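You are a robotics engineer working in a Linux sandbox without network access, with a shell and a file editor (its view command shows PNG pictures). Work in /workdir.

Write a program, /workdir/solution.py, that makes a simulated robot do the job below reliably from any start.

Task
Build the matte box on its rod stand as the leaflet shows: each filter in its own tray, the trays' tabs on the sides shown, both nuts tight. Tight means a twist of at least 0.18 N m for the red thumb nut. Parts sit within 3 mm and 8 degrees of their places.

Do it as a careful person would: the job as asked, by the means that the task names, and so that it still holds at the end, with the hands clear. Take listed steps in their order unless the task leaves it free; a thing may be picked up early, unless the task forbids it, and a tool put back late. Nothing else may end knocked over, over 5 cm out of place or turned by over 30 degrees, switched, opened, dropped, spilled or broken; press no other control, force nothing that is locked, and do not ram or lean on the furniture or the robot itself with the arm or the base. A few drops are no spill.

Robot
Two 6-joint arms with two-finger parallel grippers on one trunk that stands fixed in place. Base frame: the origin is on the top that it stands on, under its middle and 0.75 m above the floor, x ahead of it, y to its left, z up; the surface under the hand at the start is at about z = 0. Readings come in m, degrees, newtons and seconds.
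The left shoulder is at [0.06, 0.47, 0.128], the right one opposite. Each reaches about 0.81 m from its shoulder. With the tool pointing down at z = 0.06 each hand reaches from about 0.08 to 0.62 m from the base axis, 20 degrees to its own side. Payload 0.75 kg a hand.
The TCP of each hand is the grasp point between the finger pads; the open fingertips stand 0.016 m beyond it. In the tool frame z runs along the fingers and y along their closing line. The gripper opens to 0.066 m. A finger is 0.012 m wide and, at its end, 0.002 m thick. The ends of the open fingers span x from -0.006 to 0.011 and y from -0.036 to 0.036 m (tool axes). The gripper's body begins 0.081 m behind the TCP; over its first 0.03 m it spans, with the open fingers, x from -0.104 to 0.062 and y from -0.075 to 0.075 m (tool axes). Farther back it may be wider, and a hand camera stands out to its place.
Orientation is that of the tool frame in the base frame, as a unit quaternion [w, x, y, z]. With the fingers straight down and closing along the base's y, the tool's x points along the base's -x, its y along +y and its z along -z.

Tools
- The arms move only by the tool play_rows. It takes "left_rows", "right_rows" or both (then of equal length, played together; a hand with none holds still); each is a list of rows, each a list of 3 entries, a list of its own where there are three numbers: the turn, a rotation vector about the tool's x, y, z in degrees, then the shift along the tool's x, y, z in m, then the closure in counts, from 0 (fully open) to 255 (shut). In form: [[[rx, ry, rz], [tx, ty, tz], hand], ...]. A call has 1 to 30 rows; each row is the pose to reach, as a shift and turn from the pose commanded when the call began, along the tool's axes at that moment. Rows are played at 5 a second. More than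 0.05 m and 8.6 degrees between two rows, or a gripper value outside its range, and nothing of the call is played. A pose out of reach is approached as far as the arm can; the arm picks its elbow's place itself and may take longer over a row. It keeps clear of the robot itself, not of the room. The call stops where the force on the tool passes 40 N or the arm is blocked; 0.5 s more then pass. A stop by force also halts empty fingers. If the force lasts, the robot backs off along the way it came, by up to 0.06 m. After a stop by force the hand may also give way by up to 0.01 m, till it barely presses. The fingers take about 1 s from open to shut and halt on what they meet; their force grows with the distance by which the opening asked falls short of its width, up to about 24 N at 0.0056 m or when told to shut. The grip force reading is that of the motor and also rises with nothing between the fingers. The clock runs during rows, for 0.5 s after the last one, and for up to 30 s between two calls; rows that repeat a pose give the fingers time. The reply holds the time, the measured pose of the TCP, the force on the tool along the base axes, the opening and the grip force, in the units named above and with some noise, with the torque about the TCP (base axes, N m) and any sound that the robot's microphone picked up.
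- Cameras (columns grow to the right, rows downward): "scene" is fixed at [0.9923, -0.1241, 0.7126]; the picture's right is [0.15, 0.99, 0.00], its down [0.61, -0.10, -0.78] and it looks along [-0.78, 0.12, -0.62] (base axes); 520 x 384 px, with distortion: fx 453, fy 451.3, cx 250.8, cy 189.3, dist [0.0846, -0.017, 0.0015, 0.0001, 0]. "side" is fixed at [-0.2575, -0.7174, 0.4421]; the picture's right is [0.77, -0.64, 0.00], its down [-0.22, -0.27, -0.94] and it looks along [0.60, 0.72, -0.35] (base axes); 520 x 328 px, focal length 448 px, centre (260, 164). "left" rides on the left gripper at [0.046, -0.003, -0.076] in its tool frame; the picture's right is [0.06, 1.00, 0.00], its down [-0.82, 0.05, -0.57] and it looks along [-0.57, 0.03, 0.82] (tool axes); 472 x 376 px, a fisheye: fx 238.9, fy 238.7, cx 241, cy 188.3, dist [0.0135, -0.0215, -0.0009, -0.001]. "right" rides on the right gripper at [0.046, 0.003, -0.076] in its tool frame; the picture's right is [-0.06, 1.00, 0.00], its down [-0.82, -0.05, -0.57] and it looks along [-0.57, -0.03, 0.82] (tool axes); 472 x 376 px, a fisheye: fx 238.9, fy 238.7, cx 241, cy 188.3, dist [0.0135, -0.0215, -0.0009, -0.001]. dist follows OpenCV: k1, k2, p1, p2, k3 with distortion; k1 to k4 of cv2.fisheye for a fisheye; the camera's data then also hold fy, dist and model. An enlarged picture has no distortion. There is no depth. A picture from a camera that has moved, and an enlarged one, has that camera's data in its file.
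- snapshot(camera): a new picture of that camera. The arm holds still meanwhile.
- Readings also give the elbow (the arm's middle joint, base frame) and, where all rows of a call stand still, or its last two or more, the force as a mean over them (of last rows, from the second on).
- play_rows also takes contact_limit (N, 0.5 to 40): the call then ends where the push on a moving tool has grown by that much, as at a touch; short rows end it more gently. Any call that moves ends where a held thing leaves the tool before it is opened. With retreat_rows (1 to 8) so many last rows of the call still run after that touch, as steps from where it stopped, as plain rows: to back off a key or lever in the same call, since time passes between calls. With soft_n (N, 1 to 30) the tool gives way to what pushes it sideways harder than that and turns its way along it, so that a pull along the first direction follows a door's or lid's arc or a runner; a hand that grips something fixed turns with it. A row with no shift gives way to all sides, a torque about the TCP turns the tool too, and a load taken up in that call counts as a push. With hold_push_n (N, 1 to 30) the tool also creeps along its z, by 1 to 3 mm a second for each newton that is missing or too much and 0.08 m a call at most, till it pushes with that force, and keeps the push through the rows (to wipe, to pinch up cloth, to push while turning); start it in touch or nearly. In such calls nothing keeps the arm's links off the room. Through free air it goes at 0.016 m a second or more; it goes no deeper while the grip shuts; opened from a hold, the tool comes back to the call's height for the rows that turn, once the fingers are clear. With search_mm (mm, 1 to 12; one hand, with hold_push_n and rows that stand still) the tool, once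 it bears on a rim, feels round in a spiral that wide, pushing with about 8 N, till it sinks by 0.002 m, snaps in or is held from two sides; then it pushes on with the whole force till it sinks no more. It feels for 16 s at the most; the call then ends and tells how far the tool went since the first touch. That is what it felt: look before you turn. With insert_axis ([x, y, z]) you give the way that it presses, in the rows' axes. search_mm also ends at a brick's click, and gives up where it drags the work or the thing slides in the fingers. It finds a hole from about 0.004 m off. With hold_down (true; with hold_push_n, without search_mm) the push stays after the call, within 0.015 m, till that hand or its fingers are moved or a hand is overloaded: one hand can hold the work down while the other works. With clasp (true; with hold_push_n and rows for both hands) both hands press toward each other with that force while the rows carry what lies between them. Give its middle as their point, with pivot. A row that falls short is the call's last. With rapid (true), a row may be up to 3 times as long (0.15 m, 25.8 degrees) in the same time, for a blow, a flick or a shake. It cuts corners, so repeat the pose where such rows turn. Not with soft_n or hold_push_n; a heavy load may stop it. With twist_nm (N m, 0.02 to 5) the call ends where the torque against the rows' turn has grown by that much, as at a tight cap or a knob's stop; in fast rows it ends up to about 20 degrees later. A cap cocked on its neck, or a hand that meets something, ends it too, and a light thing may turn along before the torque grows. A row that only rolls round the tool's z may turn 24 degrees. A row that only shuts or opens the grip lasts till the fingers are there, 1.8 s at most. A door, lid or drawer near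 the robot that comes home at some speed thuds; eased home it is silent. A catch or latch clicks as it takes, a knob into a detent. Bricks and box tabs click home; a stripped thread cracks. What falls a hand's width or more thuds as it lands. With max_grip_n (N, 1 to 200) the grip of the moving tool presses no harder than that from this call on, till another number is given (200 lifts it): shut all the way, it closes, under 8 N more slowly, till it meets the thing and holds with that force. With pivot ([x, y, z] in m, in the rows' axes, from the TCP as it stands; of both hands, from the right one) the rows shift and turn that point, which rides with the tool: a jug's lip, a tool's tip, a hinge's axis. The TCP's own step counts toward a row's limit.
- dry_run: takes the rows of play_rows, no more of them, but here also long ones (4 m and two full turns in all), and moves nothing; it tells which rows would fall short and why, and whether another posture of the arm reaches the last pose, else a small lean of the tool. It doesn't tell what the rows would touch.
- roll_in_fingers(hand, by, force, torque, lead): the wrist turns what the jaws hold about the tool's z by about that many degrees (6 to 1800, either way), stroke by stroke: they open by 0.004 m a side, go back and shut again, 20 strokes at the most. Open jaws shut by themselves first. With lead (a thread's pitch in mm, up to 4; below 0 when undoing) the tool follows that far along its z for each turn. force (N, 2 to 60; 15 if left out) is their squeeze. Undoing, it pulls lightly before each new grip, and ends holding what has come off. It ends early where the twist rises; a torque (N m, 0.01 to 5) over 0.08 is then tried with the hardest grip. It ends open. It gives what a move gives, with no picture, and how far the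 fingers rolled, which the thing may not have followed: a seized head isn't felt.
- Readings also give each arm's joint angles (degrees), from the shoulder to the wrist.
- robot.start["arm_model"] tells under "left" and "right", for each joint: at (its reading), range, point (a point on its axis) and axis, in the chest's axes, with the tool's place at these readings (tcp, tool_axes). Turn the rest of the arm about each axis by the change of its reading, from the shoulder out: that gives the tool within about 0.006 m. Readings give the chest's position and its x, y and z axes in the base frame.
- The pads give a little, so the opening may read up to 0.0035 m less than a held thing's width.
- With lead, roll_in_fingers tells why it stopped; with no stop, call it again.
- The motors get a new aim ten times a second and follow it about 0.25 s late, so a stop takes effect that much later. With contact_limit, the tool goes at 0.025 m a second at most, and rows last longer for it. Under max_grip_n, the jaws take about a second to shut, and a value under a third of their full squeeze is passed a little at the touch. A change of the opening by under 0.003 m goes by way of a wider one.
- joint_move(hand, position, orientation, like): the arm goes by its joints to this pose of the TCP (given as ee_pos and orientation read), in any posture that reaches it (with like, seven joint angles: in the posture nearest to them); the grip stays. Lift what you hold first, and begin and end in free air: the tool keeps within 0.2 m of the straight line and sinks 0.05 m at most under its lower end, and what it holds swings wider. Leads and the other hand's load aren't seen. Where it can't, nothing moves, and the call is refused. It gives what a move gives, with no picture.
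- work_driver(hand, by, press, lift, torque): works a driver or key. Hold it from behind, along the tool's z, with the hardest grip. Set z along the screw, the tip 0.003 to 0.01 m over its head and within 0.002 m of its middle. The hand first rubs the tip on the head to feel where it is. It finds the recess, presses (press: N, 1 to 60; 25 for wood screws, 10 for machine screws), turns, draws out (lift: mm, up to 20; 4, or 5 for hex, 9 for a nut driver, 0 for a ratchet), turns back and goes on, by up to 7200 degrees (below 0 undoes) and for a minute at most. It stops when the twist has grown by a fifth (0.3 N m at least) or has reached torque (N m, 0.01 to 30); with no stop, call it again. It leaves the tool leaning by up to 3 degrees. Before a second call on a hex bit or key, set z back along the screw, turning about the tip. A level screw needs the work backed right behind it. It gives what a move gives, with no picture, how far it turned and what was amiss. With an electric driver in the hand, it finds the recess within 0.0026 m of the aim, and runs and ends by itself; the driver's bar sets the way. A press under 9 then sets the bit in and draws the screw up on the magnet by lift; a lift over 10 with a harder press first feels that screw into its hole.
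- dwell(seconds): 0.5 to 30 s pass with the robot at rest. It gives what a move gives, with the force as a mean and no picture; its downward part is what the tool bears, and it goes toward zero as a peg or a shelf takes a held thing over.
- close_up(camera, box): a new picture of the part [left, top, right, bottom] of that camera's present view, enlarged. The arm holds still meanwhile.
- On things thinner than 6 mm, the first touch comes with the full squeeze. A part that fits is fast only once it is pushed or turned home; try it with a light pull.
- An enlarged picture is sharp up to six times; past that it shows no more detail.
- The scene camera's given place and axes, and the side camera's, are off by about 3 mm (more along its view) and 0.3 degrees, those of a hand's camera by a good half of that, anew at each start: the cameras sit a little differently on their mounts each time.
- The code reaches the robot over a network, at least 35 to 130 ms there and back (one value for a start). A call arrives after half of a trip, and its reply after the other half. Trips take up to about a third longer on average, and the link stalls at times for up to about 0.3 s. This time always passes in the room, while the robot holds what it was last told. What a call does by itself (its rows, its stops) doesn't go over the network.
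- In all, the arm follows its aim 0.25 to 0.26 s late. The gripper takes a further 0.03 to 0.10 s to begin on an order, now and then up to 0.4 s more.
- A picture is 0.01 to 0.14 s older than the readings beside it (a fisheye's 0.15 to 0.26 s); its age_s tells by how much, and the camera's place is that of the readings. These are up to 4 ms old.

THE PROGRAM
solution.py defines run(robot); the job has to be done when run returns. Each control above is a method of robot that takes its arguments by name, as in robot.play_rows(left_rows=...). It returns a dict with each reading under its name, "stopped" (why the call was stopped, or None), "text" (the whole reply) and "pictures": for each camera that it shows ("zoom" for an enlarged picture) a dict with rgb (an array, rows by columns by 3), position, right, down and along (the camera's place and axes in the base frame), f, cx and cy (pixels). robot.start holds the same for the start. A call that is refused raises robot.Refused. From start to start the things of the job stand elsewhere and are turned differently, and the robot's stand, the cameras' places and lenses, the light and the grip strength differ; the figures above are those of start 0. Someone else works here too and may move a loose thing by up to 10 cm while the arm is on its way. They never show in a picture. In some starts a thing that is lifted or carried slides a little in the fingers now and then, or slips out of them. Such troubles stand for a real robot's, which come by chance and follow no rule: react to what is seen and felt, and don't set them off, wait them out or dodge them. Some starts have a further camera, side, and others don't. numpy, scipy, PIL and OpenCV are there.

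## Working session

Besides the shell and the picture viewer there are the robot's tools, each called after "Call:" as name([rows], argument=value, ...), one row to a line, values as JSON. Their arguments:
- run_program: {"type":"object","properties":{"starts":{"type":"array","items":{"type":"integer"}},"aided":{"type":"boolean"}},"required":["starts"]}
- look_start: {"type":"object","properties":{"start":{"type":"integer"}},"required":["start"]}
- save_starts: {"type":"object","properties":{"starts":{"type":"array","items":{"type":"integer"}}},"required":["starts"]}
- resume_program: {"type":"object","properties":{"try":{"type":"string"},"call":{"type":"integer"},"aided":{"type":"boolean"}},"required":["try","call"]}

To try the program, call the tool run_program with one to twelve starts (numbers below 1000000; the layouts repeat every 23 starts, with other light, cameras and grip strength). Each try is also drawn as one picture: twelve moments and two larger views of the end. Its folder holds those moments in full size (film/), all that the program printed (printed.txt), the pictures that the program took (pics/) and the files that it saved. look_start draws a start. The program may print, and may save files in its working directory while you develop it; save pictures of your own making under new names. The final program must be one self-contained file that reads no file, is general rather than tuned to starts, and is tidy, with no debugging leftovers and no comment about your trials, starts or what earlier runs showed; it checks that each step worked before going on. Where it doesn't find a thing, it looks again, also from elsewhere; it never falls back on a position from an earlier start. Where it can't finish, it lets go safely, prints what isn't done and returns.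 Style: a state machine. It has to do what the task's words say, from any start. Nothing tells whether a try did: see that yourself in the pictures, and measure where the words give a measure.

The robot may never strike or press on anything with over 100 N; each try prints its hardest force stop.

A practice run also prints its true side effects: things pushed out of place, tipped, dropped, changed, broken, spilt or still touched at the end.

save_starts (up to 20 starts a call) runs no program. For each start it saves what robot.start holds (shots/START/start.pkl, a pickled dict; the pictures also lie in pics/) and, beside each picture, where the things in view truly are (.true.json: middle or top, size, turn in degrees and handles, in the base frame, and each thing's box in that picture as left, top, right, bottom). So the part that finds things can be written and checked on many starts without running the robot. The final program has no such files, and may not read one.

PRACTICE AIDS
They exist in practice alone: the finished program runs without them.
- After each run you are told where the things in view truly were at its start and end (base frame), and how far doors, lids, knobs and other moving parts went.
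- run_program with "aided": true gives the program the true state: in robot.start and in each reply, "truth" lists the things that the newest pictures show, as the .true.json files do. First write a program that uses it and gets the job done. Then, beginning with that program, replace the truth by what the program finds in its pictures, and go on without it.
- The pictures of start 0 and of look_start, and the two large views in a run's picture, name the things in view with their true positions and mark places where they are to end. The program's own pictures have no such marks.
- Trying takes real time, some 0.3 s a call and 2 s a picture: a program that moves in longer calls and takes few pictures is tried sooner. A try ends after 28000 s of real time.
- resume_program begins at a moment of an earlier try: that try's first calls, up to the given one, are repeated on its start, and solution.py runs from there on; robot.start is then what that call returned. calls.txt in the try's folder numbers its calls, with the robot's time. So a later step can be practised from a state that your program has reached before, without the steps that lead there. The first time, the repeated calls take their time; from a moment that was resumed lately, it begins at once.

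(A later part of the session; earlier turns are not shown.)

View /workdir/view/a.png

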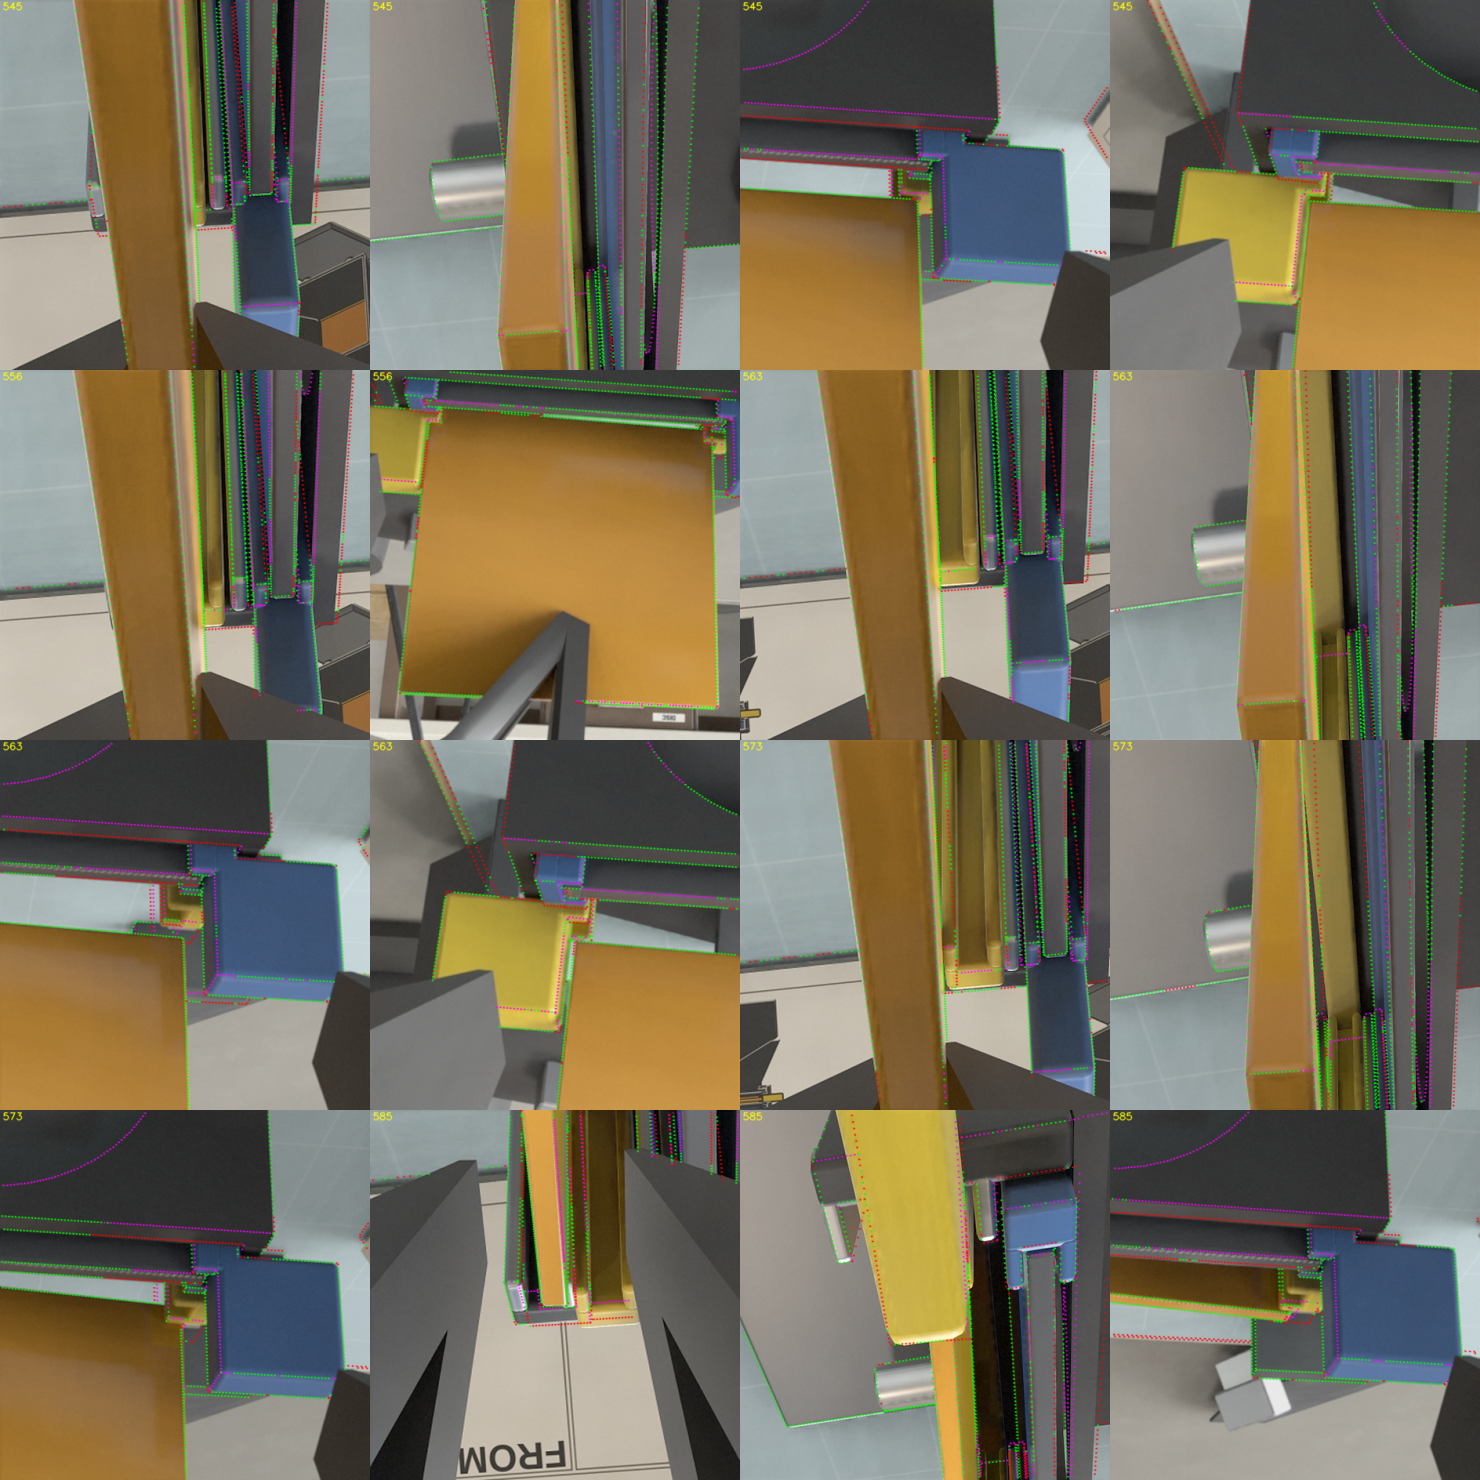

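```bash
cd /workdir && sed -n 108,175p src/h_plan.py; sed -n 238,470p src/h_plan.py; grep -n "def note" -A45 dev/b.py | head -90
```

```text
class Stop:
    """A pose at which an arm takes a thing up or lets it go, and how far it rises straight from there."""

    def __init__(self, world, arm, thing, T, rise=RISE, letting_go=False, scoop=0):
        self.arm, self.thing, self.T, self.rise, self.letting_go, self.scoop = arm, thing, T, rise, letting_go, scoop
        self.obstacles, self.eases, self.rooms = world.obstacles(arm, [thing], alone=True), {}, {}

    def way_to(self, grip):
        return Scoop(grip, self.scoop) if self.scoop else grip

    def postures(self, grip):
        way = self.way_to(grip)
        poses = [self.T @ way.T, self.T @ way.backed(), shift(0, 0, self.rise) @ self.T @ way.tilt @ grip.T]
        return [self.arm.posture_for(T, exact=False) for T in poses]

    def ease(self, grip):
        if grip not in self.eases:
            postures = self.postures(grip)
            ease = min(self.arm.kin.ease(q) for q in postures)
            self.eases[grip] = ease if ease < 0 or np.ptp(postures, axis=0).max() < 60 * DEG else -90.0
            for distance, angle in (gap(T, self.T @ grip.T) for arm, T in self.thing.misses if arm is self.arm):
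                self.eases[grip] = min(self.eases[grip], 15) * (0.6 if distance < 0.02 and angle < 35 else 1)
        return self.eases[grip]

    def room(self, grip):
        if grip not in self.rooms:
            width = grip.release if self.letting_go else self.way_to(grip).opening
            parts = [self.arm.parts(q, width) for q in self.postures(grip)]
            self.rooms[grip] = min(min(self.obstacles.clearance(solids[:2], 0.006), self.obstacles.clearance(solids[2:4], 0.012) - 0.004)
                                   for solids in parts)
        return self.rooms[grip]


def best_grip(grips, stops, beat=-np.inf):
    """The merit of the grip that suits all these stops best, and that grip; None if none has more merit than asked."""
    hopes = []
    for grip in grips:
        ease = 15.0
        for stop in stops:
            ease = min(ease, stop.ease(grip)) if ease > 2 else ease
        if ease > 2:
            hopes.append((ease - grip.cost, grip))
    best = None
    for hope, grip in sorted(hopes, key=lambda item: -item[0]):
        if hope <= beat:
            break
        room = 0.008
        for stop in stops:
            room = min(room, stop.room(grip)) if room > 0.5 * MM else room
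        merit = hope - 1.5 * max(0.0, 4 - room / MM)
        if room > 0.5 * MM and merit > beat:
            best, beat = grip, merit
    return beat, best


class Leg:
    """One carry: the stop that it starts from, the grip, and the pose to which the thing goes."""

    def __init__(self, merit=-np.inf, start=None, grip=None, goal=None, kind=None, then=None):
        self.merit, self.start, self.grip, self.goal, self.kind, self.then = merit, start, grip, goal, kind, then
        self.arm, self.thing = (start.arm, start.thing) if start else (None, None)


def best_of(legs):
    return max(legs, key=lambda leg: leg.merit, default=Leg())


        return [self.arm.posture_for(self.tool(degrees)) for degrees in headings]


class Planner(Finder):
    def carry(self, thing, start, end, kind):
        """The best leg between two stops. A nut may arrive turned any way."""
        if thing.shape is not NUT:
            spare = spare_grips(thing.shape) if max(lean(start.T), lean(end.T)) > 40 else []
            merit, grip = best_grip(GRIPS[thing.shape] + spare, [start, end])
            return Leg(merit, start, grip, end.T, kind)
        best = Leg()
        for grips in NUT_GRIPS:
            firsts, seconds = ([grip for grip in grips if (stop.T @ grip.T)[2, 2] < -0.5] for stop in (start, end))
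            merit, first = best_grip(firsts, [start], best.merit) if seconds else (0, None)
            other, second = best_grip(seconds, [end], best.merit) if first else (0, None)
            if second:
                best = Leg(min(merit, other), start, first, end.T @ second.T @ inv(first.T), kind)
            if best.merit > AMPLE:
                break
        return best

    def free_places(self, thing, postures, most):
        """Poses on the board between the two arms at which a thing may be put down in these postures."""
        obstacles, poses = self.obstacles(self.left, [thing, self.board], alone=True), []
        shoulders = np.array([T[:2, 3] for _, T in self.trunk[:2]])
        places = sorted(product(np.arange(-0.238, 0.03, 0.02), np.arange(-0.22, 0.23, 0.02)),
                        key=lambda place: np.linalg.norm(shoulders - place, axis=1).max())
        for R in postures:
            chosen, level = [], lying(thing.shape, R, 0, 0)
            for T in (shift(*place) @ level for place in places):
                if (len(chosen) < most and all(gap(T, other)[0] > 0.07 for other in chosen)
                        and (ground(apply(T, thing.shape.points), -0.005) == 0).all()
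                        and obstacles.clearance([(thing.shape, T)], 0.02, -1) > (0.019 if thing.shape is NUT else 0.011)):
                    chosen.append(T)
            poses += chosen
        return poses

    def rests(self, thing):
        """Poses in which a thing may be put down the right way up."""
        if thing in self.racks:
            return [self.racks[thing].T @ turn("z", a) for a in (0, 180)]
        if thing.shape is NUT:
            return self.free_places(thing, [np.eye(4)], 8)
        poses = [self.stand.T @ shift(0.024, 0, 0.04) @ turn("z", a) for a in (90, -90) if thing is self.housing]
        return poses + self.free_places(thing, [turn("z", a) @ resting(thing.shape)[0] for a in range(0, 360, 45)], 3)

    def side_rests(self, thing):
        """Poses in which a thing may be laid on its side, to be taken up again from another."""
        sides = [turn("y", 90)] if thing.shape is NUT else [R for R in resting(thing.shape) if 80 < lean(R) < 125]
        return [] if thing.shape is FILTER else self.free_places(thing, [turn("z", a) @ R for R in sides for a in range(0, 360, 45)], 2)

    def stops(self, thing, T, rise=RISE):
        return [Stop(self, arm, thing, T, rise) for arm in self.arms]

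    def starts(self, thing, T, rise=RISE):
        """The stops at which a thing may be taken up. A fallen filter may be taken by any edge, and be scooped."""
        if thing.shape is not FILTER or lean(T) < 5:
            return self.stops(thing, T, rise)
        poses = [T @ turn("z", 180 if T[2, 0] < 0 else 0) @ pivoted(FILTER.middle, turn("x", a)) for a in range(0, 360, 90)]
        return [Stop(self, arm, thing, T, scoop=angle) for angle in (0, 16, 30) for T in poses for arm in self.arms]

    def link(self, thing, starts, ends, kind):
        """The best leg from one of these stops to one of those. A filter or a fallen part may change hands on the way."""
        best = best_of(self.carry(thing, a, b, kind) for a, b in product(starts, ends) if a.arm is b.arm)
        if best.merit < 5 and (thing.shape is FILTER or thing.shape is not NUT and lean(starts[0].T) > 40 > lean(ends[0].T)):
            detour = best_of(self.by_way_of_hands(thing, a, b, kind) for a, b in product(starts, ends) if a.arm is not b.arm)
            best = detour if detour.merit > best.merit + 4 else best
        return best

    def by_way_of_rests(self, thing, starts, ends):
        """The first of the fewest and easiest legs that lead to these ends by way of rests."""
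        waiting, goals, best = [self.stops(thing, T) for T in self.rests(thing)], [(np.inf, ends)], Leg()
        for depth in range(3):
            reached = []
            for stops in waiting:
                worth = max(min(bound, self.link(thing, stops, goal, "rest").merit + 1) for bound, goal in goals)
                reached.append((worth, stops))
                if worth - 4 * depth > best.merit:
                    leg = self.link(thing, starts, stops, "rest")
                    leg.merit = min(leg.merit, worth) - 4 * depth
                    best = best_of([best, leg])
                if best.merit > AMPLE - 8 * depth:
                    return best
            if best.merit > 3:
                break
            goals = sorted(reached, key=lambda item: -item[0])[:6]
            waiting = [stops for worth, stops in reached if worth < 7]
            waiting += [self.stops(thing, T) for T in self.side_rests(thing)] if depth == 0 else []
            if not waiting or not goals:
                break
        return best

    def shove(self, thing, a, b):
        """The best leg that pushes a lying filter from one place to another with the fingertips."""
        frame = shift(*a) @ turn("z", np.arctan2(*(b - a)[::-1]) / DEG)
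        frame = shift(0, 0, ground(apply(frame, (-0.06, 0, 0)))) @ frame
        poses = [frame @ shift(way) for way in np.linspace(0, np.linalg.norm(b - a) + 5 * MM, 4)]
        legs = []
        for arm in self.arms:
            stops = [Stop(self, arm, thing, T) for T in poses]
            merit, grip = best_grip(SHOVES, stops)
            legs.append(Leg(merit, stops[0], grip, poses[-1], "shove"))
        return best_of(legs)

    def by_way_of_edge(self, thing):
        """A leg that shoves a lying filter toward where it juts out over the board's edge, and can be scooped."""
        R = swing_onto(thing.T[:3, 0] * np.sign(thing.T[2, 0]), UP) @ pose(thing.T[:3, :3])
        origin, axes, flat = thing.middle[:2], 0.01 * R[:2, 1:3], lying(FILTER, R, 0, 0)
        obstacles = self.obstacles(self.left, [thing, self.board], alone=True)

        def place(cell):
            return origin + axes @ (cell.real, cell.imag)

        @cache
        def margins(cell):
            inside = (BOARD.high[:2] - np.abs(place(cell))).min()
            return np.array([inside - 0.014, obstacles.clearance([(FILTER, shift(*place(cell)) @ flat)], 0.004, -1) - 0.003])

        steps = [complex(*step) for step in product((-1, 0, 1), repeat=2) if any(step)]
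        paths, seen, tried = [(step, [0]) for step in steps if self.shove(thing, origin, place(2 * step)).grip], {0}, []
        for _ in range(3):
            longer = []
            for step, path in paths:
                cell = path[-1] + step
                while (margins(cell) >= np.minimum(0, margins(0) + 0.2 * MM * abs(cell) - MM)).all():
                    longer += [path + [cell]] * (cell not in seen)
                    seen.add(cell)
                    cell += step
            for path in sorted(longer, key=lambda path: np.abs(np.diff(path)).sum()):
                end = path[-1]
                if 0 <= margins(end)[0] < 0.014 and margins(end)[1] >= 0 and all(abs(end - other) > 4 for other in tried):
                    tried.append(end)
                    starts = self.starts(thing, shift(*place(end)) @ flat)[-8:]
                    if max(best_grip(GRIPS[FILTER] + CORNER_GRIPS, [start])[0] for start in starts) > 6:
                        leg = self.shove(thing, origin, place(path[1] * min(1, 15 / abs(path[1]))))
                        if leg.grip:
                            return leg
            paths = list(product(steps, longer))
        return Leg()

    def meeting(self, thing, giver, grip, taker, other):
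        """The best pose in the air at which one hand can take a thing from the other, and its merit."""
        best, obstacles = (-np.inf, None), self.obstacles(giver, [thing], alone=True)
        for R in (np.eye(4), swing_onto(grip.way + other.way, -UP)):
            for x, y, degrees in product((-0.2, -0.12), (0.0, 0.07, 0.14), range(0, 360, 30)) if best[0] < 8 else ():
                T = shift(x, y, 0.22) @ turn("z", degrees) @ R @ shift(*-thing.shape.middle)
                postures = [(arm, arm.posture_for(T @ g.backed(back), exact=False))
                            for arm, g in ((giver, grip), (taker, other)) for back in (0, BACK_OFF)]
                ease = min(arm.kin.ease(q) for arm, q in postures)
                if ease > max(best[0], 2):
                    solids = [arm.parts(q, 0.03)[:4] for arm, q in postures[::2]]
                    if (obstacles.clearance(solids[0] + solids[1] + [(thing.shape, T)]) > 0.02
                            and Obstacles(solids[0]).clearance(solids[1][3:]) > 0.025):
                        best = (ease, T)
        return best

    def by_way_of_hands(self, thing, start, end, kind):
        """A leg that ends in the other hand. A filter may arrive either way round."""
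        best, firsts = Leg(), [(best_grip([grip], [start])[0], grip) for grip in spare_grips(thing.shape)]
        firsts = sorted((item for item in firsts if item[0] > 0), key=lambda item: -item[0])[:10]
        for degrees in (0, 180) if thing.shape is FILTER else (0,):
            goal = Stop(self, end.arm, thing, end.T @ turn("z", degrees), end.rise, end.letting_go)
            for (merit, grip), other in product(firsts, GRIPS[thing.shape]):
                merit = min(merit, best_grip([other], [goal])[0] + 2)
                if merit > best.merit and leave_room(grip, other):
                    ease, T = self.meeting(thing, start.arm, grip, end.arm, other)
                    best = best_of([best, Leg(min(merit, ease), start, grip, T, "pass", Leg(0, goal, other, goal.T, kind))])
        return best

    def ends(self, seat, thing):
        return [Stop(self, arm, thing, seat.above(seat.drop), seat.entry + 0.022 - seat.drop, True) for arm in self.arms]

    def pair_off(self, one, other):
        """Gives each stud the nut that is easiest to bring to it."""
        merits = []
        for _ in range(2):
            legs = [self.plan(seat) for seat in (one, other)]
            merits.append(min(leg.merit - 5 * (leg.kind != "fit") for leg in legs))
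            if merits[-1] > 5 or merits[-1] > merits[0]:
                return
            one.thing, other.thing = other.thing, one.thing

    def out_of_the_way(self, seat, studs):
        """A leg that moves a nut which the mounted housing would put out of reach, or None."""
        starts = {stud.thing: self.stops(stud.thing, stud.thing.T) for stud in studs}
        self.everything.append(Thing("housing", HOUSING, seat.T))
        legs = []
        for nut, stops in starts.items():
            later = (self.carry(nut, Stop(self, end.arm, nut, nut.T), end, "fit") for stud in studs for end in self.ends(stud, nut))
            if not any(leg.merit > 3 for leg in later):
                legs.append(self.by_way_of_rests(nut, stops, self.ends(studs[0], nut)))
        self.everything.pop()
        return best_of(legs) if best_of(legs).merit > 3 else None

    def best_swing(self, seat):
        swings = [Swing(self, seat, arm, s * leaning) for arm in self.arms for s in SIDES for leaning in (14, 20, 27, 35)]
        return max(swings, key=lambda swing: swing.span - 0.3 * abs(swing.grip.leaning))

    def plan(self, seat):
        """The next leg on a part's way to its seat."""
        thing = seat.thing
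        rise = seat.entry + 0.015 - seat.offset()[:, 2].min() if seat.engaged else RISE
        starts, ends = self.starts(thing, thing.T, rise), self.ends(seat, thing)
        best = self.link(thing, starts, ends, "fit")
        if best.merit < 5:
            detour = self.by_way_of_rests(thing, starts, ends)
            best = detour if detour.merit > best.merit + 4 else best
        if best.merit < 1 and thing.shape is FILTER and lean(thing.T) > 5:
            best = best_of([self.by_way_of_edge(thing), best])
        return best


def seats_of(kit):
    """The steps of the leaflet, in its order."""
    def ends(x, y):
        return [(x, -y, 0), (x, y, 0)]

    return [Seat(kit.housing, kit.stand, (-18, 0, 40), 20.5, ends(-32, 28), (0.7, 0.7)),
            *(Seat(nut, kit.stand, (-50.6, y, 46), 14.5, [(0, 0, 0)], (1.0, 1.0), drop=7) for nut, y in zip(kit.nuts, (28, -28))),
            Seat(kit.blue, kit.housing, (19, 0, 6), 100, ends(0, 56), (0.7, 1.0)),
            Seat(kit.grey, kit.blue, (0, 0, 5.4), 100.6, ends(0, 50), (0.7, 1.0), (0, -14), drop=24),
            Seat(kit.yellow, kit.housing, (32.9, 0, 6), 100, ends(0, 56), (0.7, 1.0), (10, 0), degrees=180),
            Seat(kit.orange, kit.yellow, (0, 0, 5.4), 100.6, ends(0, 50), (0.7, 1.0), (-6, -14), drop=24),
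            Seat(kit.hood, kit.housing, (73.95, 0, 6), 100, ends(-30.15, 56), (0.8, 1.0), (10, 0)),
            Seat(kit.flag, kit.hood, (39.8, 0, 105), 17, ends(-37, 16), (0.7, 0.6))]
42:def note(*a):
43-    k=a[0]; n='#%d'%W.robot.n
44-    if k=='state':
45-        w=a[1]; save_ck(w); log('==',w.state.name,w.todo[0].thing.name if w.todo else '',n,'t %.0f real %.0f cpu %.0f'%(w.reply.get('time',0),time.time()-T00,time.process_time()))
46-        if STOP(w): raise Halt
47-    elif k=='orient':
48-        p,f=a[1:]; p.quality=(round(float(f.merit()),2),f.support()[1])
49-        if W.state.name=='CALIBRATE' or (not p.sure and p.quality[1]>40): keep(p,'orient',SAVE); log('   orient',n,p.arm.name,'pic',len(SHOTS)-1,p.quality,'moved',pose_error(p.tool.expected,p.tool.T)/UNITS)
50-    elif k=='scan': keep(a[1],'scan',False); log('   scan',n,a[1].arm.name,'pic',len(SHOTS)-1,a[1].quality)
51-    elif k=='candidate': pass
52-    elif k=='coarse': EXTRA['coarse']=a[1].merit(a[2],1.22)
53-    elif k=='found':
54-        t,m,T=a[1:]; log('   found',t.name,m,pz(T) if T is not None else None,true_of(Thing(t.name,t.shape,T)))
55-    elif k=='nut':
56-        t,p,link,found=a[1:]; link.T=t.T; keep(p,'nut zoom',SAVE); log('   nut',n,'pic',len(SHOTS)-1,pz(t.T),' '.join('%.2f/%d'%(m,lean(T)) for m,T in sorted(found,key=lambda i:-i[0])[:7]),'flip %.2f'%found[1][0],true_of(t))
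57-    elif k=='leg':
58-        l=a[1]; log('   leg',l.thing.name,l.kind,l.arm.name,'lean',l.grip.leaning,'scoop',l.start.scoop,'from',pz(l.start.T),'merit %.1f'%l.merit,'goal',pz(l.goal),'then lean %d'%l.then.grip.leaning if l.then else '')
59-    elif k=='check': log('   check',a[1].name,a[2],pz(a[1].T),true_of(a[1]))
60-    elif k=='measure':
61-        _,t,fit,pics,host=a; k0=len(SHOTS)
62-        for p in pics: keep(p,t.name+(' zoom' if p.model is None else ''),SAVE)
63-        sd=fit.spread(t.link) if t.link in fit.columns else np.zeros(6)
64-        log('   measure',t.name,n,'pics %d-%d'%(k0,len(SHOTS)-1),' '.join('%s%.2f/%d'%(p.arm.name[0],*p.quality) for p in pics if p.model),'merit %.2f>%.2f'%(EXTRA['coarse'],fit.merit(t.link,1.5)),'moved',np.round(tw(inv(t.link.expected)@t.link.T),1),'sd %.2f %.2f'%(sd[:3].max(),sd[3:].max()),
65-            'host %s'%np.round(tw(inv(host.link.expected)@host.link.T),1) if host else '',true_of(t) if not t.holder else '')
66-    elif k=='nut height': log('   nut height',n,'%.1f'%a[1],'housing',pz(a[2].T),'h %.2f'%heading(a[2].T),true_of(a[2]),'nut',true_of(W.seat.thing))
67-    elif k=='tighten':
68-        sw=a[4]; r=W.reply; y=''
69-        if TIGHT: W.call('snapshot',camera=sw.arm.name); y=true_of(W.seat.thing)
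70-        log('   tighten',n,a[1],'twist %.2f push %.1f'%(a[2],a[3]),'w',r[sw.arm.name+'_width'],r[sw.arm.name+'_grip_force'],'nut in tool',(apply(inv(sw.arm.T)@W.seat.T,(0,0,.009))-PINCH)/MM,y)
71-    else: log('  ',k,n,*a[1:])
72-def build(resume=None,stop=None,patch=None):
73-    Builder.report=lambda w,words:None
74-    def run(robot):
75-        global W,STOP
76-        spy=Spy(robot)
77-        if resume:
78-            W=ck(*resume,spy); spy.n=resume[2]
79-        else: W=Builder(spy)
80-        if stop: STOP=stop
81-        try:
82-            if patch: patch(W)
83-            W.run()
84-        except Halt: pass
85-        except Exception: log(traceback.format_exc()); print(traceback.format_exc()[-500:])
86-        log('END real %.0f s, robot %.0f s, calls %d'%(time.time()-T00,W.reply.get('time',0),spy.n))
87-        pickle.dump(dict(shots=SHOTS,calls=spy.calls,start=spy.start,extra=EXTRA),open('recs.pkl','wb'))
```

```bash
cd /workdir && for d in runs/03[0-4]_start*; do echo $d; grep -E "measure (grey|orange) filter.*host|check (blue|yellow|grey|orange)" $d/log.txt | sed -E 's/pics.*merit//; s/moved.*host/host/' | cut -c1-110 | head -16; done 2>/dev/null | head -120
```

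```text
runs/030_start0
runs/030_start17
runs/030_start18
runs/030_start5
runs/031_start11
runs/031_start14
   check blue tray [-0.21 -0.53 -0.1  -0.36 -0.53 -0.32] (-110.1 -5.2 46.5 h-89 l0.3) TRUE-BELIEF [-0.3  0.1 -
   measure grey filter #592  0.76>0.86 host [-0.3  0.   0.  -0.   0.1 -0.2] 
   measure grey filter #599  0.75>0.85 host [ 0.1 -0.4  0.   0.1 -0.1 -0.1] 
   measure grey filter #608  0.73>0.82 host [ 0.2  0.1  0.1 -0.   0.1 -0.2] 
   measure grey filter #621  0.74>0.74 host [ 0.5  0.1  0.  -0.  -0.1  0.4] TRUE-BELIEF [-0.6 -0.3 -0.8] yaw 9
   check grey filter [0.34 0.24 0.97 0.21 0.24 0.48] (-110.5 -5.5 52.8 h90 l0.2) TRUE-BELIEF [-0.6 -0.3 -0.8] 
   check yellow tray [ 0.45 -0.63  0.08  0.39 -0.63 -0.16] (-109.2 -19.7 46.7 h90 l0.3) TRUE-BELIEF [-1.  -0.1
   measure orange filter #706  0.79>0.87 host [-0.   0.2 -0.   0.   0.  -0.1] 
   measure orange filter #713  0.82>0.88 host [-0.2  0.3  0.1  0.   0.2 -0. ] 
   measure orange filter #720  0.78>0.85 host [ 0.  -0.1 -0.   0.   0.   0.2] 
   measure orange filter #733  0.77>0.84 host [ 0.3  0.  -0.1 -0.1  0.  -0.1] TRUE-BELIEF [ 0.3  0.3 -0.8] yaw
   check orange filter [ 0.14 -0.18  0.62  0.25 -0.18  0.84] (-109.5 -19.3 52.8 h90 l0.3) TRUE-BELIEF [ 0.3  0
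runs/031_start5
   check blue tray [-0.34 -0.64 -0.18 -0.51 -0.64 -0.3 ] (-107.7 -5.7 46.1 h-90 l0.4) TRUE-BELIEF [-1.7  0.5 -
   measure grey filter #1081  0.87>0.89 host [-0.4  0.1  0.1  0.1  0.2  0.1] 
   measure grey filter #1087  0.85>0.87 host [ 0.1  0.7 -0.1  0.  -0.  -0. ] 
   measure grey filter #1094  0.84>0.88 host [ 0.4 -0.  -0.  -0.   0.2  0.2] 
   measure grey filter #1107  0.76>0.84 host [-0.5  0.1  0.  -0.  -0.1 -0.3] TRUE-BELIEF [-2.2  0.1 -0.3] yaw 
   check grey filter [-0.21  0.63  0.72 -0.2   0.63  0.73] (-106.1 -5.1 52.3 h-90 l0.3) TRUE-BELIEF [-2.2  0.1
   check yellow tray [ 0.75 -0.43  0.04  0.98 -0.43 -0.31] (-107.9 -19.0 46.3 h90 l0.2) TRUE-BELIEF [-0.1  0.2
   measure orange filter #1206  0.87>0.90 host [-0.  -0.1 -0.   0.  -0.  -0.2] 
   measure orange filter #1213  0.88>0.89 host [-0.3 -0.1  0.  -0.   0.2  0.2] 
   measure orange filter #1218  0.85>0.88 host [-0.1 -0.2 -0.   0.   0.   0.2] 
   measure orange filter #1231  0.73>0.83 host [ 0.3 -0.1  0.1 -0.   0.  -0. ] TRUE-BELIEF [-0.5  0.3 -0.3] ya
   check orange filter [-0.06  0.15  0.51 -0.44  0.15  0.83] (-107.6 -19.4 52.3 h90 l0.2) TRUE-BELIEF [-0.5  0
runs/031_start8
   check blue tray [ 0.73 -0.58 -0.25  0.13 -0.59 -0.25] (-109.7 -6.3 46.3 h-90 l0.1) TRUE-BELIEF [ 0.7  0.  -
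   measure grey filter #746  0.82>0.87 host [-0.3 -0.2  0.  -0.1  0.  -0.3] 
   measure grey filter #752  0.82>0.87 host [ 0.   0.7  0.1 -0.1 -0.2 -0.4] 
   measure grey filter #759  0.78>0.84 host [-0.1  0.2  0.  -0.  -0.1 -0. ] 
   measure grey filter #772  0.81>0.89 host [-0.7  0.1 -0.   0.   0.3  0.3] TRUE-BELIEF [ 0.9 -0.2 -0.5] yaw 9
   check grey filter [ 0.22 -0.03  1.02  0.37 -0.03  0.5 ] (-108.9 -4.9 52.5 h90 l0.1) TRUE-BELIEF [ 0.9 -0.2 
   check yellow tray [0.08 0.21 0.05 0.65 0.21 0.37] (-109.5 -19.8 46.8 h90 l0.1) TRUE-BELIEF [ 0.4  0.9 -0.8]
   measure orange filter #858  0.88>0.91 host [-0.2  0.  -0.2 -0.   0.1 -0.4] 
   measure orange filter #865  0.86>0.91 host [ 0.3 -0.1  0.  -0.1 -0.   0.3] 
   measure orange filter #877  0.84>0.88 host [ 0.1  0.2 -0.1 -0.  -0.   0.4] 
   measure orange filter #889  0.84>0.89 host [-0.1  0.  -0.  -0.   0.  -0.1] 
   measure orange filter #894  0.83>0.86 host [-0.  -0.  -0.   0.  -0.1  0.1] 
   measure orange filter #907  0.79>0.82 host [-0.5 -0.1 -0.1 -0.2  0.   0.3] TRUE-BELIEF [-0.1  0.5 -0.5] yaw
   check orange filter [ 0.07  0.47  0.58 -0.73  0.46  0.92] (-109.9 -20.5 52.5 h91 l0.0) TRUE-BELIEF [-0.1  0
runs/032_start49
   check blue tray [ 0.13 -0.27 -0.08  0.19 -0.27 -0.34] (-111.5 -6.5 46.7 h-90 l0.4) TRUE-BELIEF [ 0.5 -1.  -
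   measure grey filter #528  0.77>0.84 host [-0.6 -0.1  0.1 -0.1  0.3 -0.2] 
   measure grey filter #536  0.78>0.87 host [ 0.1 -0.2  0.1 -0.1 -0.1 -0.2] 
   measure grey filter #546  0.78>0.87 host [-0.   0.5  0.1 -0.1  0.2 -0. ] 
   measure grey filter #559  0.73>0.85 host [-0.2  0.   0.   0.1  0.3  0.5] TRUE-BELIEF [-0.1 -1.1 -0.7] yaw -
   check grey filter [ 1.39  0.6  -0.1   1.31  0.6   0.69] (-110.7 -7.1 52.7 h-90 l0.3) TRUE-BELIEF [-0.1 -1.1
   check yellow tray [ 0.37 -0.73 -0.04 -0.53 -0.73 -0.24] (-109.4 -20.3 46.6 h91 l0.4) TRUE-BELIEF [-0.4 -1. 
runs/032_start55
   check blue tray [-0.37 -0.72 -0.03 -0.44 -0.72 -0.18] (-110.7 -4.9 46.7 h-90 l0.2) TRUE-BELIEF [ 0.8 -0.3 -
   measure grey filter #487  0.81>0.86 host [-0.1  0.2 -0.1 -0.   0.1 -0.1] 
   measure grey filter #494  0.81>0.85 host [ 0.   0.8 -0.1 -0.   0.1 -0. ] 
   measure grey filter #503  0.80>0.84 host [-0.   0.  -0.   0.  -0.1 -0. ] 
   measure grey filter #516  0.76>0.86 host [-0.1 -0.2  0.1 -0.1  0.1  0.1] TRUE-BELIEF [ 1.2  0.4 -0.8] yaw 9
   check grey filter [0.24 0.12 0.94 0.34 0.12 0.6 ] (-110.0 -4.4 52.8 h90 l0.2) TRUE-BELIEF [ 1.2  0.4 -0.8] 
   check yellow tray [-0.26 -0.47 -0.07  0.4  -0.47 -0.19] (-109.9 -19.6 46.6 h90 l0.2) TRUE-BELIEF [ 0.   0.7
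   measure orange filter #602  0.86>0.90 host [-0.5 -0.2 -0.1 -0.  -0.   0.3] 
   measure orange filter #609  0.83>0.88 host [ 0.2  0.7  0.1 -0.1  0.   0.1] 
   measure orange filter #613  0.85>0.88 host [-0.  -0.2 -0.  -0.   0.1 -0.2] 
   measure orange filter #626  0.78>0.87 host [ 0.7 -0.4  0.  -0.  -0.   0.1] TRUE-BELIEF [ 0.1  1.1 -0.7] yaw
   check orange filter [-0.09  0.14  0.52  0.4   0.14  0.74] (-110.1 -19.1 52.7 h90 l0.1) TRUE-BELIEF [ 0.1  1
runs/032_start57
   check blue tray [ 0.95 -0.49 -0.36  0.4  -0.49 -0.32] (-109.4 -5.8 46.2 h-89 l0.3) TRUE-BELIEF [ 0.4  0.4 -
   measure grey filter #445  0.79>0.86 host [-0.7  0.1  0.  -0.1  0.3 -0.3] 
   measure grey filter #451  0.77>0.81 host [-0.   0.7  0.1 -0.  -0.1  0. ] 
   measure grey filter #459  0.76>0.80 host [ 0.3 -0.   0.2 -0.1 -0.   0.3] 
   measure grey filter #472  0.72>0.87 host [-0.2 -1.  -0.   0.   0.1 -0. ] TRUE-BELIEF [-0.5  0.  -0.6] yaw 9
   check grey filter [0.01 0.21 0.62 0.41 0.21 0.8 ] (-109.8 -5.0 52.6 h90 l0.3) TRUE-BELIEF [-0.5  0.  -0.6] 
   check yellow tray [ 0.13 -0.38 -0.15 -0.16 -0.38 -0.82] (-109.2 -18.9 46.3 h90 l0.4) TRUE-BELIEF [ 0.5  0.2
   measure orange filter #566  0.84>0.89 host [-0.2  0.1  0.1 -0.  -0.  -0.1] 
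   measure orange filter #572  0.81>0.78 host [ 0.  -0.   0.1  0.   0.1  0.1] 
   measure orange filter #583  0.82>0.88 host [0.3 0.  0.1 0.1 0.1 0.1] 
   measure orange filter #588  0.78>0.85 host [ 0.  -0.6 -0.   0.   0.2  0.1] 
   measure orange filter #601  0.83>0.77 host [ 0.3  0.2  0.1  0.  -0.3 -0.3] TRUE-BELIEF [ 0.6  0.2 -0.8] yaw
   check orange filter [0.33 0.81 0.45 0.37 0.81 0.96] (-109.8 -18.1 52.8 h90 l0.2) TRUE-BELIEF [ 0.6  0.2 -0.
runs/032_start65
   check blue tray [ 0.11 -0.21 -0.    0.47 -0.21  0.06] (-109.8 -6.7 45.9 h-90 l0.3) TRUE-BELIEF [-0.5  0.5  
   measure grey filter #406  0.76>0.82 host [-0.3 -0.1 -0.1 -0.1  0.2 -0.4] 
   measure grey filter #413  0.76>0.83 host [ 0.1  0.7  0.1 -0.   0.1  0.3] 
   measure grey filter #421  0.75>0.81 host [-0.   0.1 -0.   0.  -0.2  0.1] 
   measure grey filter #434  0.79>0.87 host [ 0.2 -0.1 -0.  -0.   0.1  0.1] TRUE-BELIEF [-0.6  0.5  0.2] yaw -
   check grey filter [0.2  0.6  0.49 0.05 0.6  0.66] (-108.6 -6.8 51.8 h-90 l0.5) TRUE-BELIEF [-0.6  0.5  0.2]
   check yellow tray [ 0.58 -0.85 -0.11  0.98 -0.86 -0.34] (-109.3 -20.0 45.9 h89 l0.1) TRUE-BELIEF [0.4 0.  0
   measure orange filter #518  0.82>0.87 host [-0.4  0.2 -0.   0.1 -0.   0. ] 
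   measure orange filter #525  0.80>0.89 host [ 0.2  0.1  0.1 -0.1  0.   0.3] 
   measure orange filter #532  0.78>0.85 host [-0.3 -0.6 -0.   0.   0.2  0.2] 
   measure orange filter #545  0.77>0.84 host [ 0.   0.5  0.  -0.1 -0.2 -0. ] TRUE-BELIEF [ 0.8  1.  -0.1] yaw
   check orange filter [-0.36  0.25  0.58 -0.51  0.25  0.75] (-109.7 -20.9 52.1 h90 l0.2) TRUE-BELIEF [ 0.8  1
runs/033_start49
runs/033_start5
runs/033_start55
runs/033_start65
runs/034_start1
   check blue tray [-0.39  0.05  0.06 -0.35  0.05 -0.22] (-111.5 -4.8 46.1 h-91 l0.3) TRUE-BELIEF [ 0.2 -0.3 -
   measure grey filter #167  0.78>0.82 host [ 0.1  0.  -0.1  0.  -0.1 -0. ] 
   measure grey filter #174  0.83>0.86 host [-0.1  0.1 -0.   0.1  0.1  0.1] 
   measure grey filter #183  0.77>0.82 host [-0.  -0.  -0.  -0.   0.  -0.1] 
   measure grey filter #196  0.78>0.84 host [0.  0.5 0.1 0.  0.  0.1] TRUE-BELIEF [0.5 0.4 0.2] yaw 90.0 tilt 
   check grey filter [-0.79  0.49  0.34 -0.91  0.49  0.48] (-110.7 -5.1 51.8 h-90 l0.5) TRUE-BELIEF [0.5 0.4 0
runs/034_start16
runs/034_start2
runs/034_start22
   check blue tray [ 0.13 -0.86 -0.1  -0.25 -0.86 -0.39] (-110.9 -6.8 45.8 h-90 l0.4) TRUE-BELIEF [0.5 0.6 0.2
   measure grey filter #297  0.76>0.84 host [-0.5  0.   0.   0.  -0.2 -0.9] 
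   measure grey filter #304  0.83>0.88 host [ 0.6  0.1 -0.1 -0.   0.1  0.9] 
   measure grey filter #314  0.76>0.88 host [-0.7 -0.2  0.  -0.1  0.3 -0.4] 
   measure grey filter #327  0.77>0.78 host [ 0.1  1.  -0.1  0.  -0.   0.2] TRUE-BELIEF [ 0.7 -0.6  2.4] yaw -
   check grey filter [-0.62 -0.19 -1.55 -0.43 -0.19 -1.73] (-110.4 -5.3 49.6 h-90 l0.7) TRUE-BELIEF [ 0.7 -0.6
```

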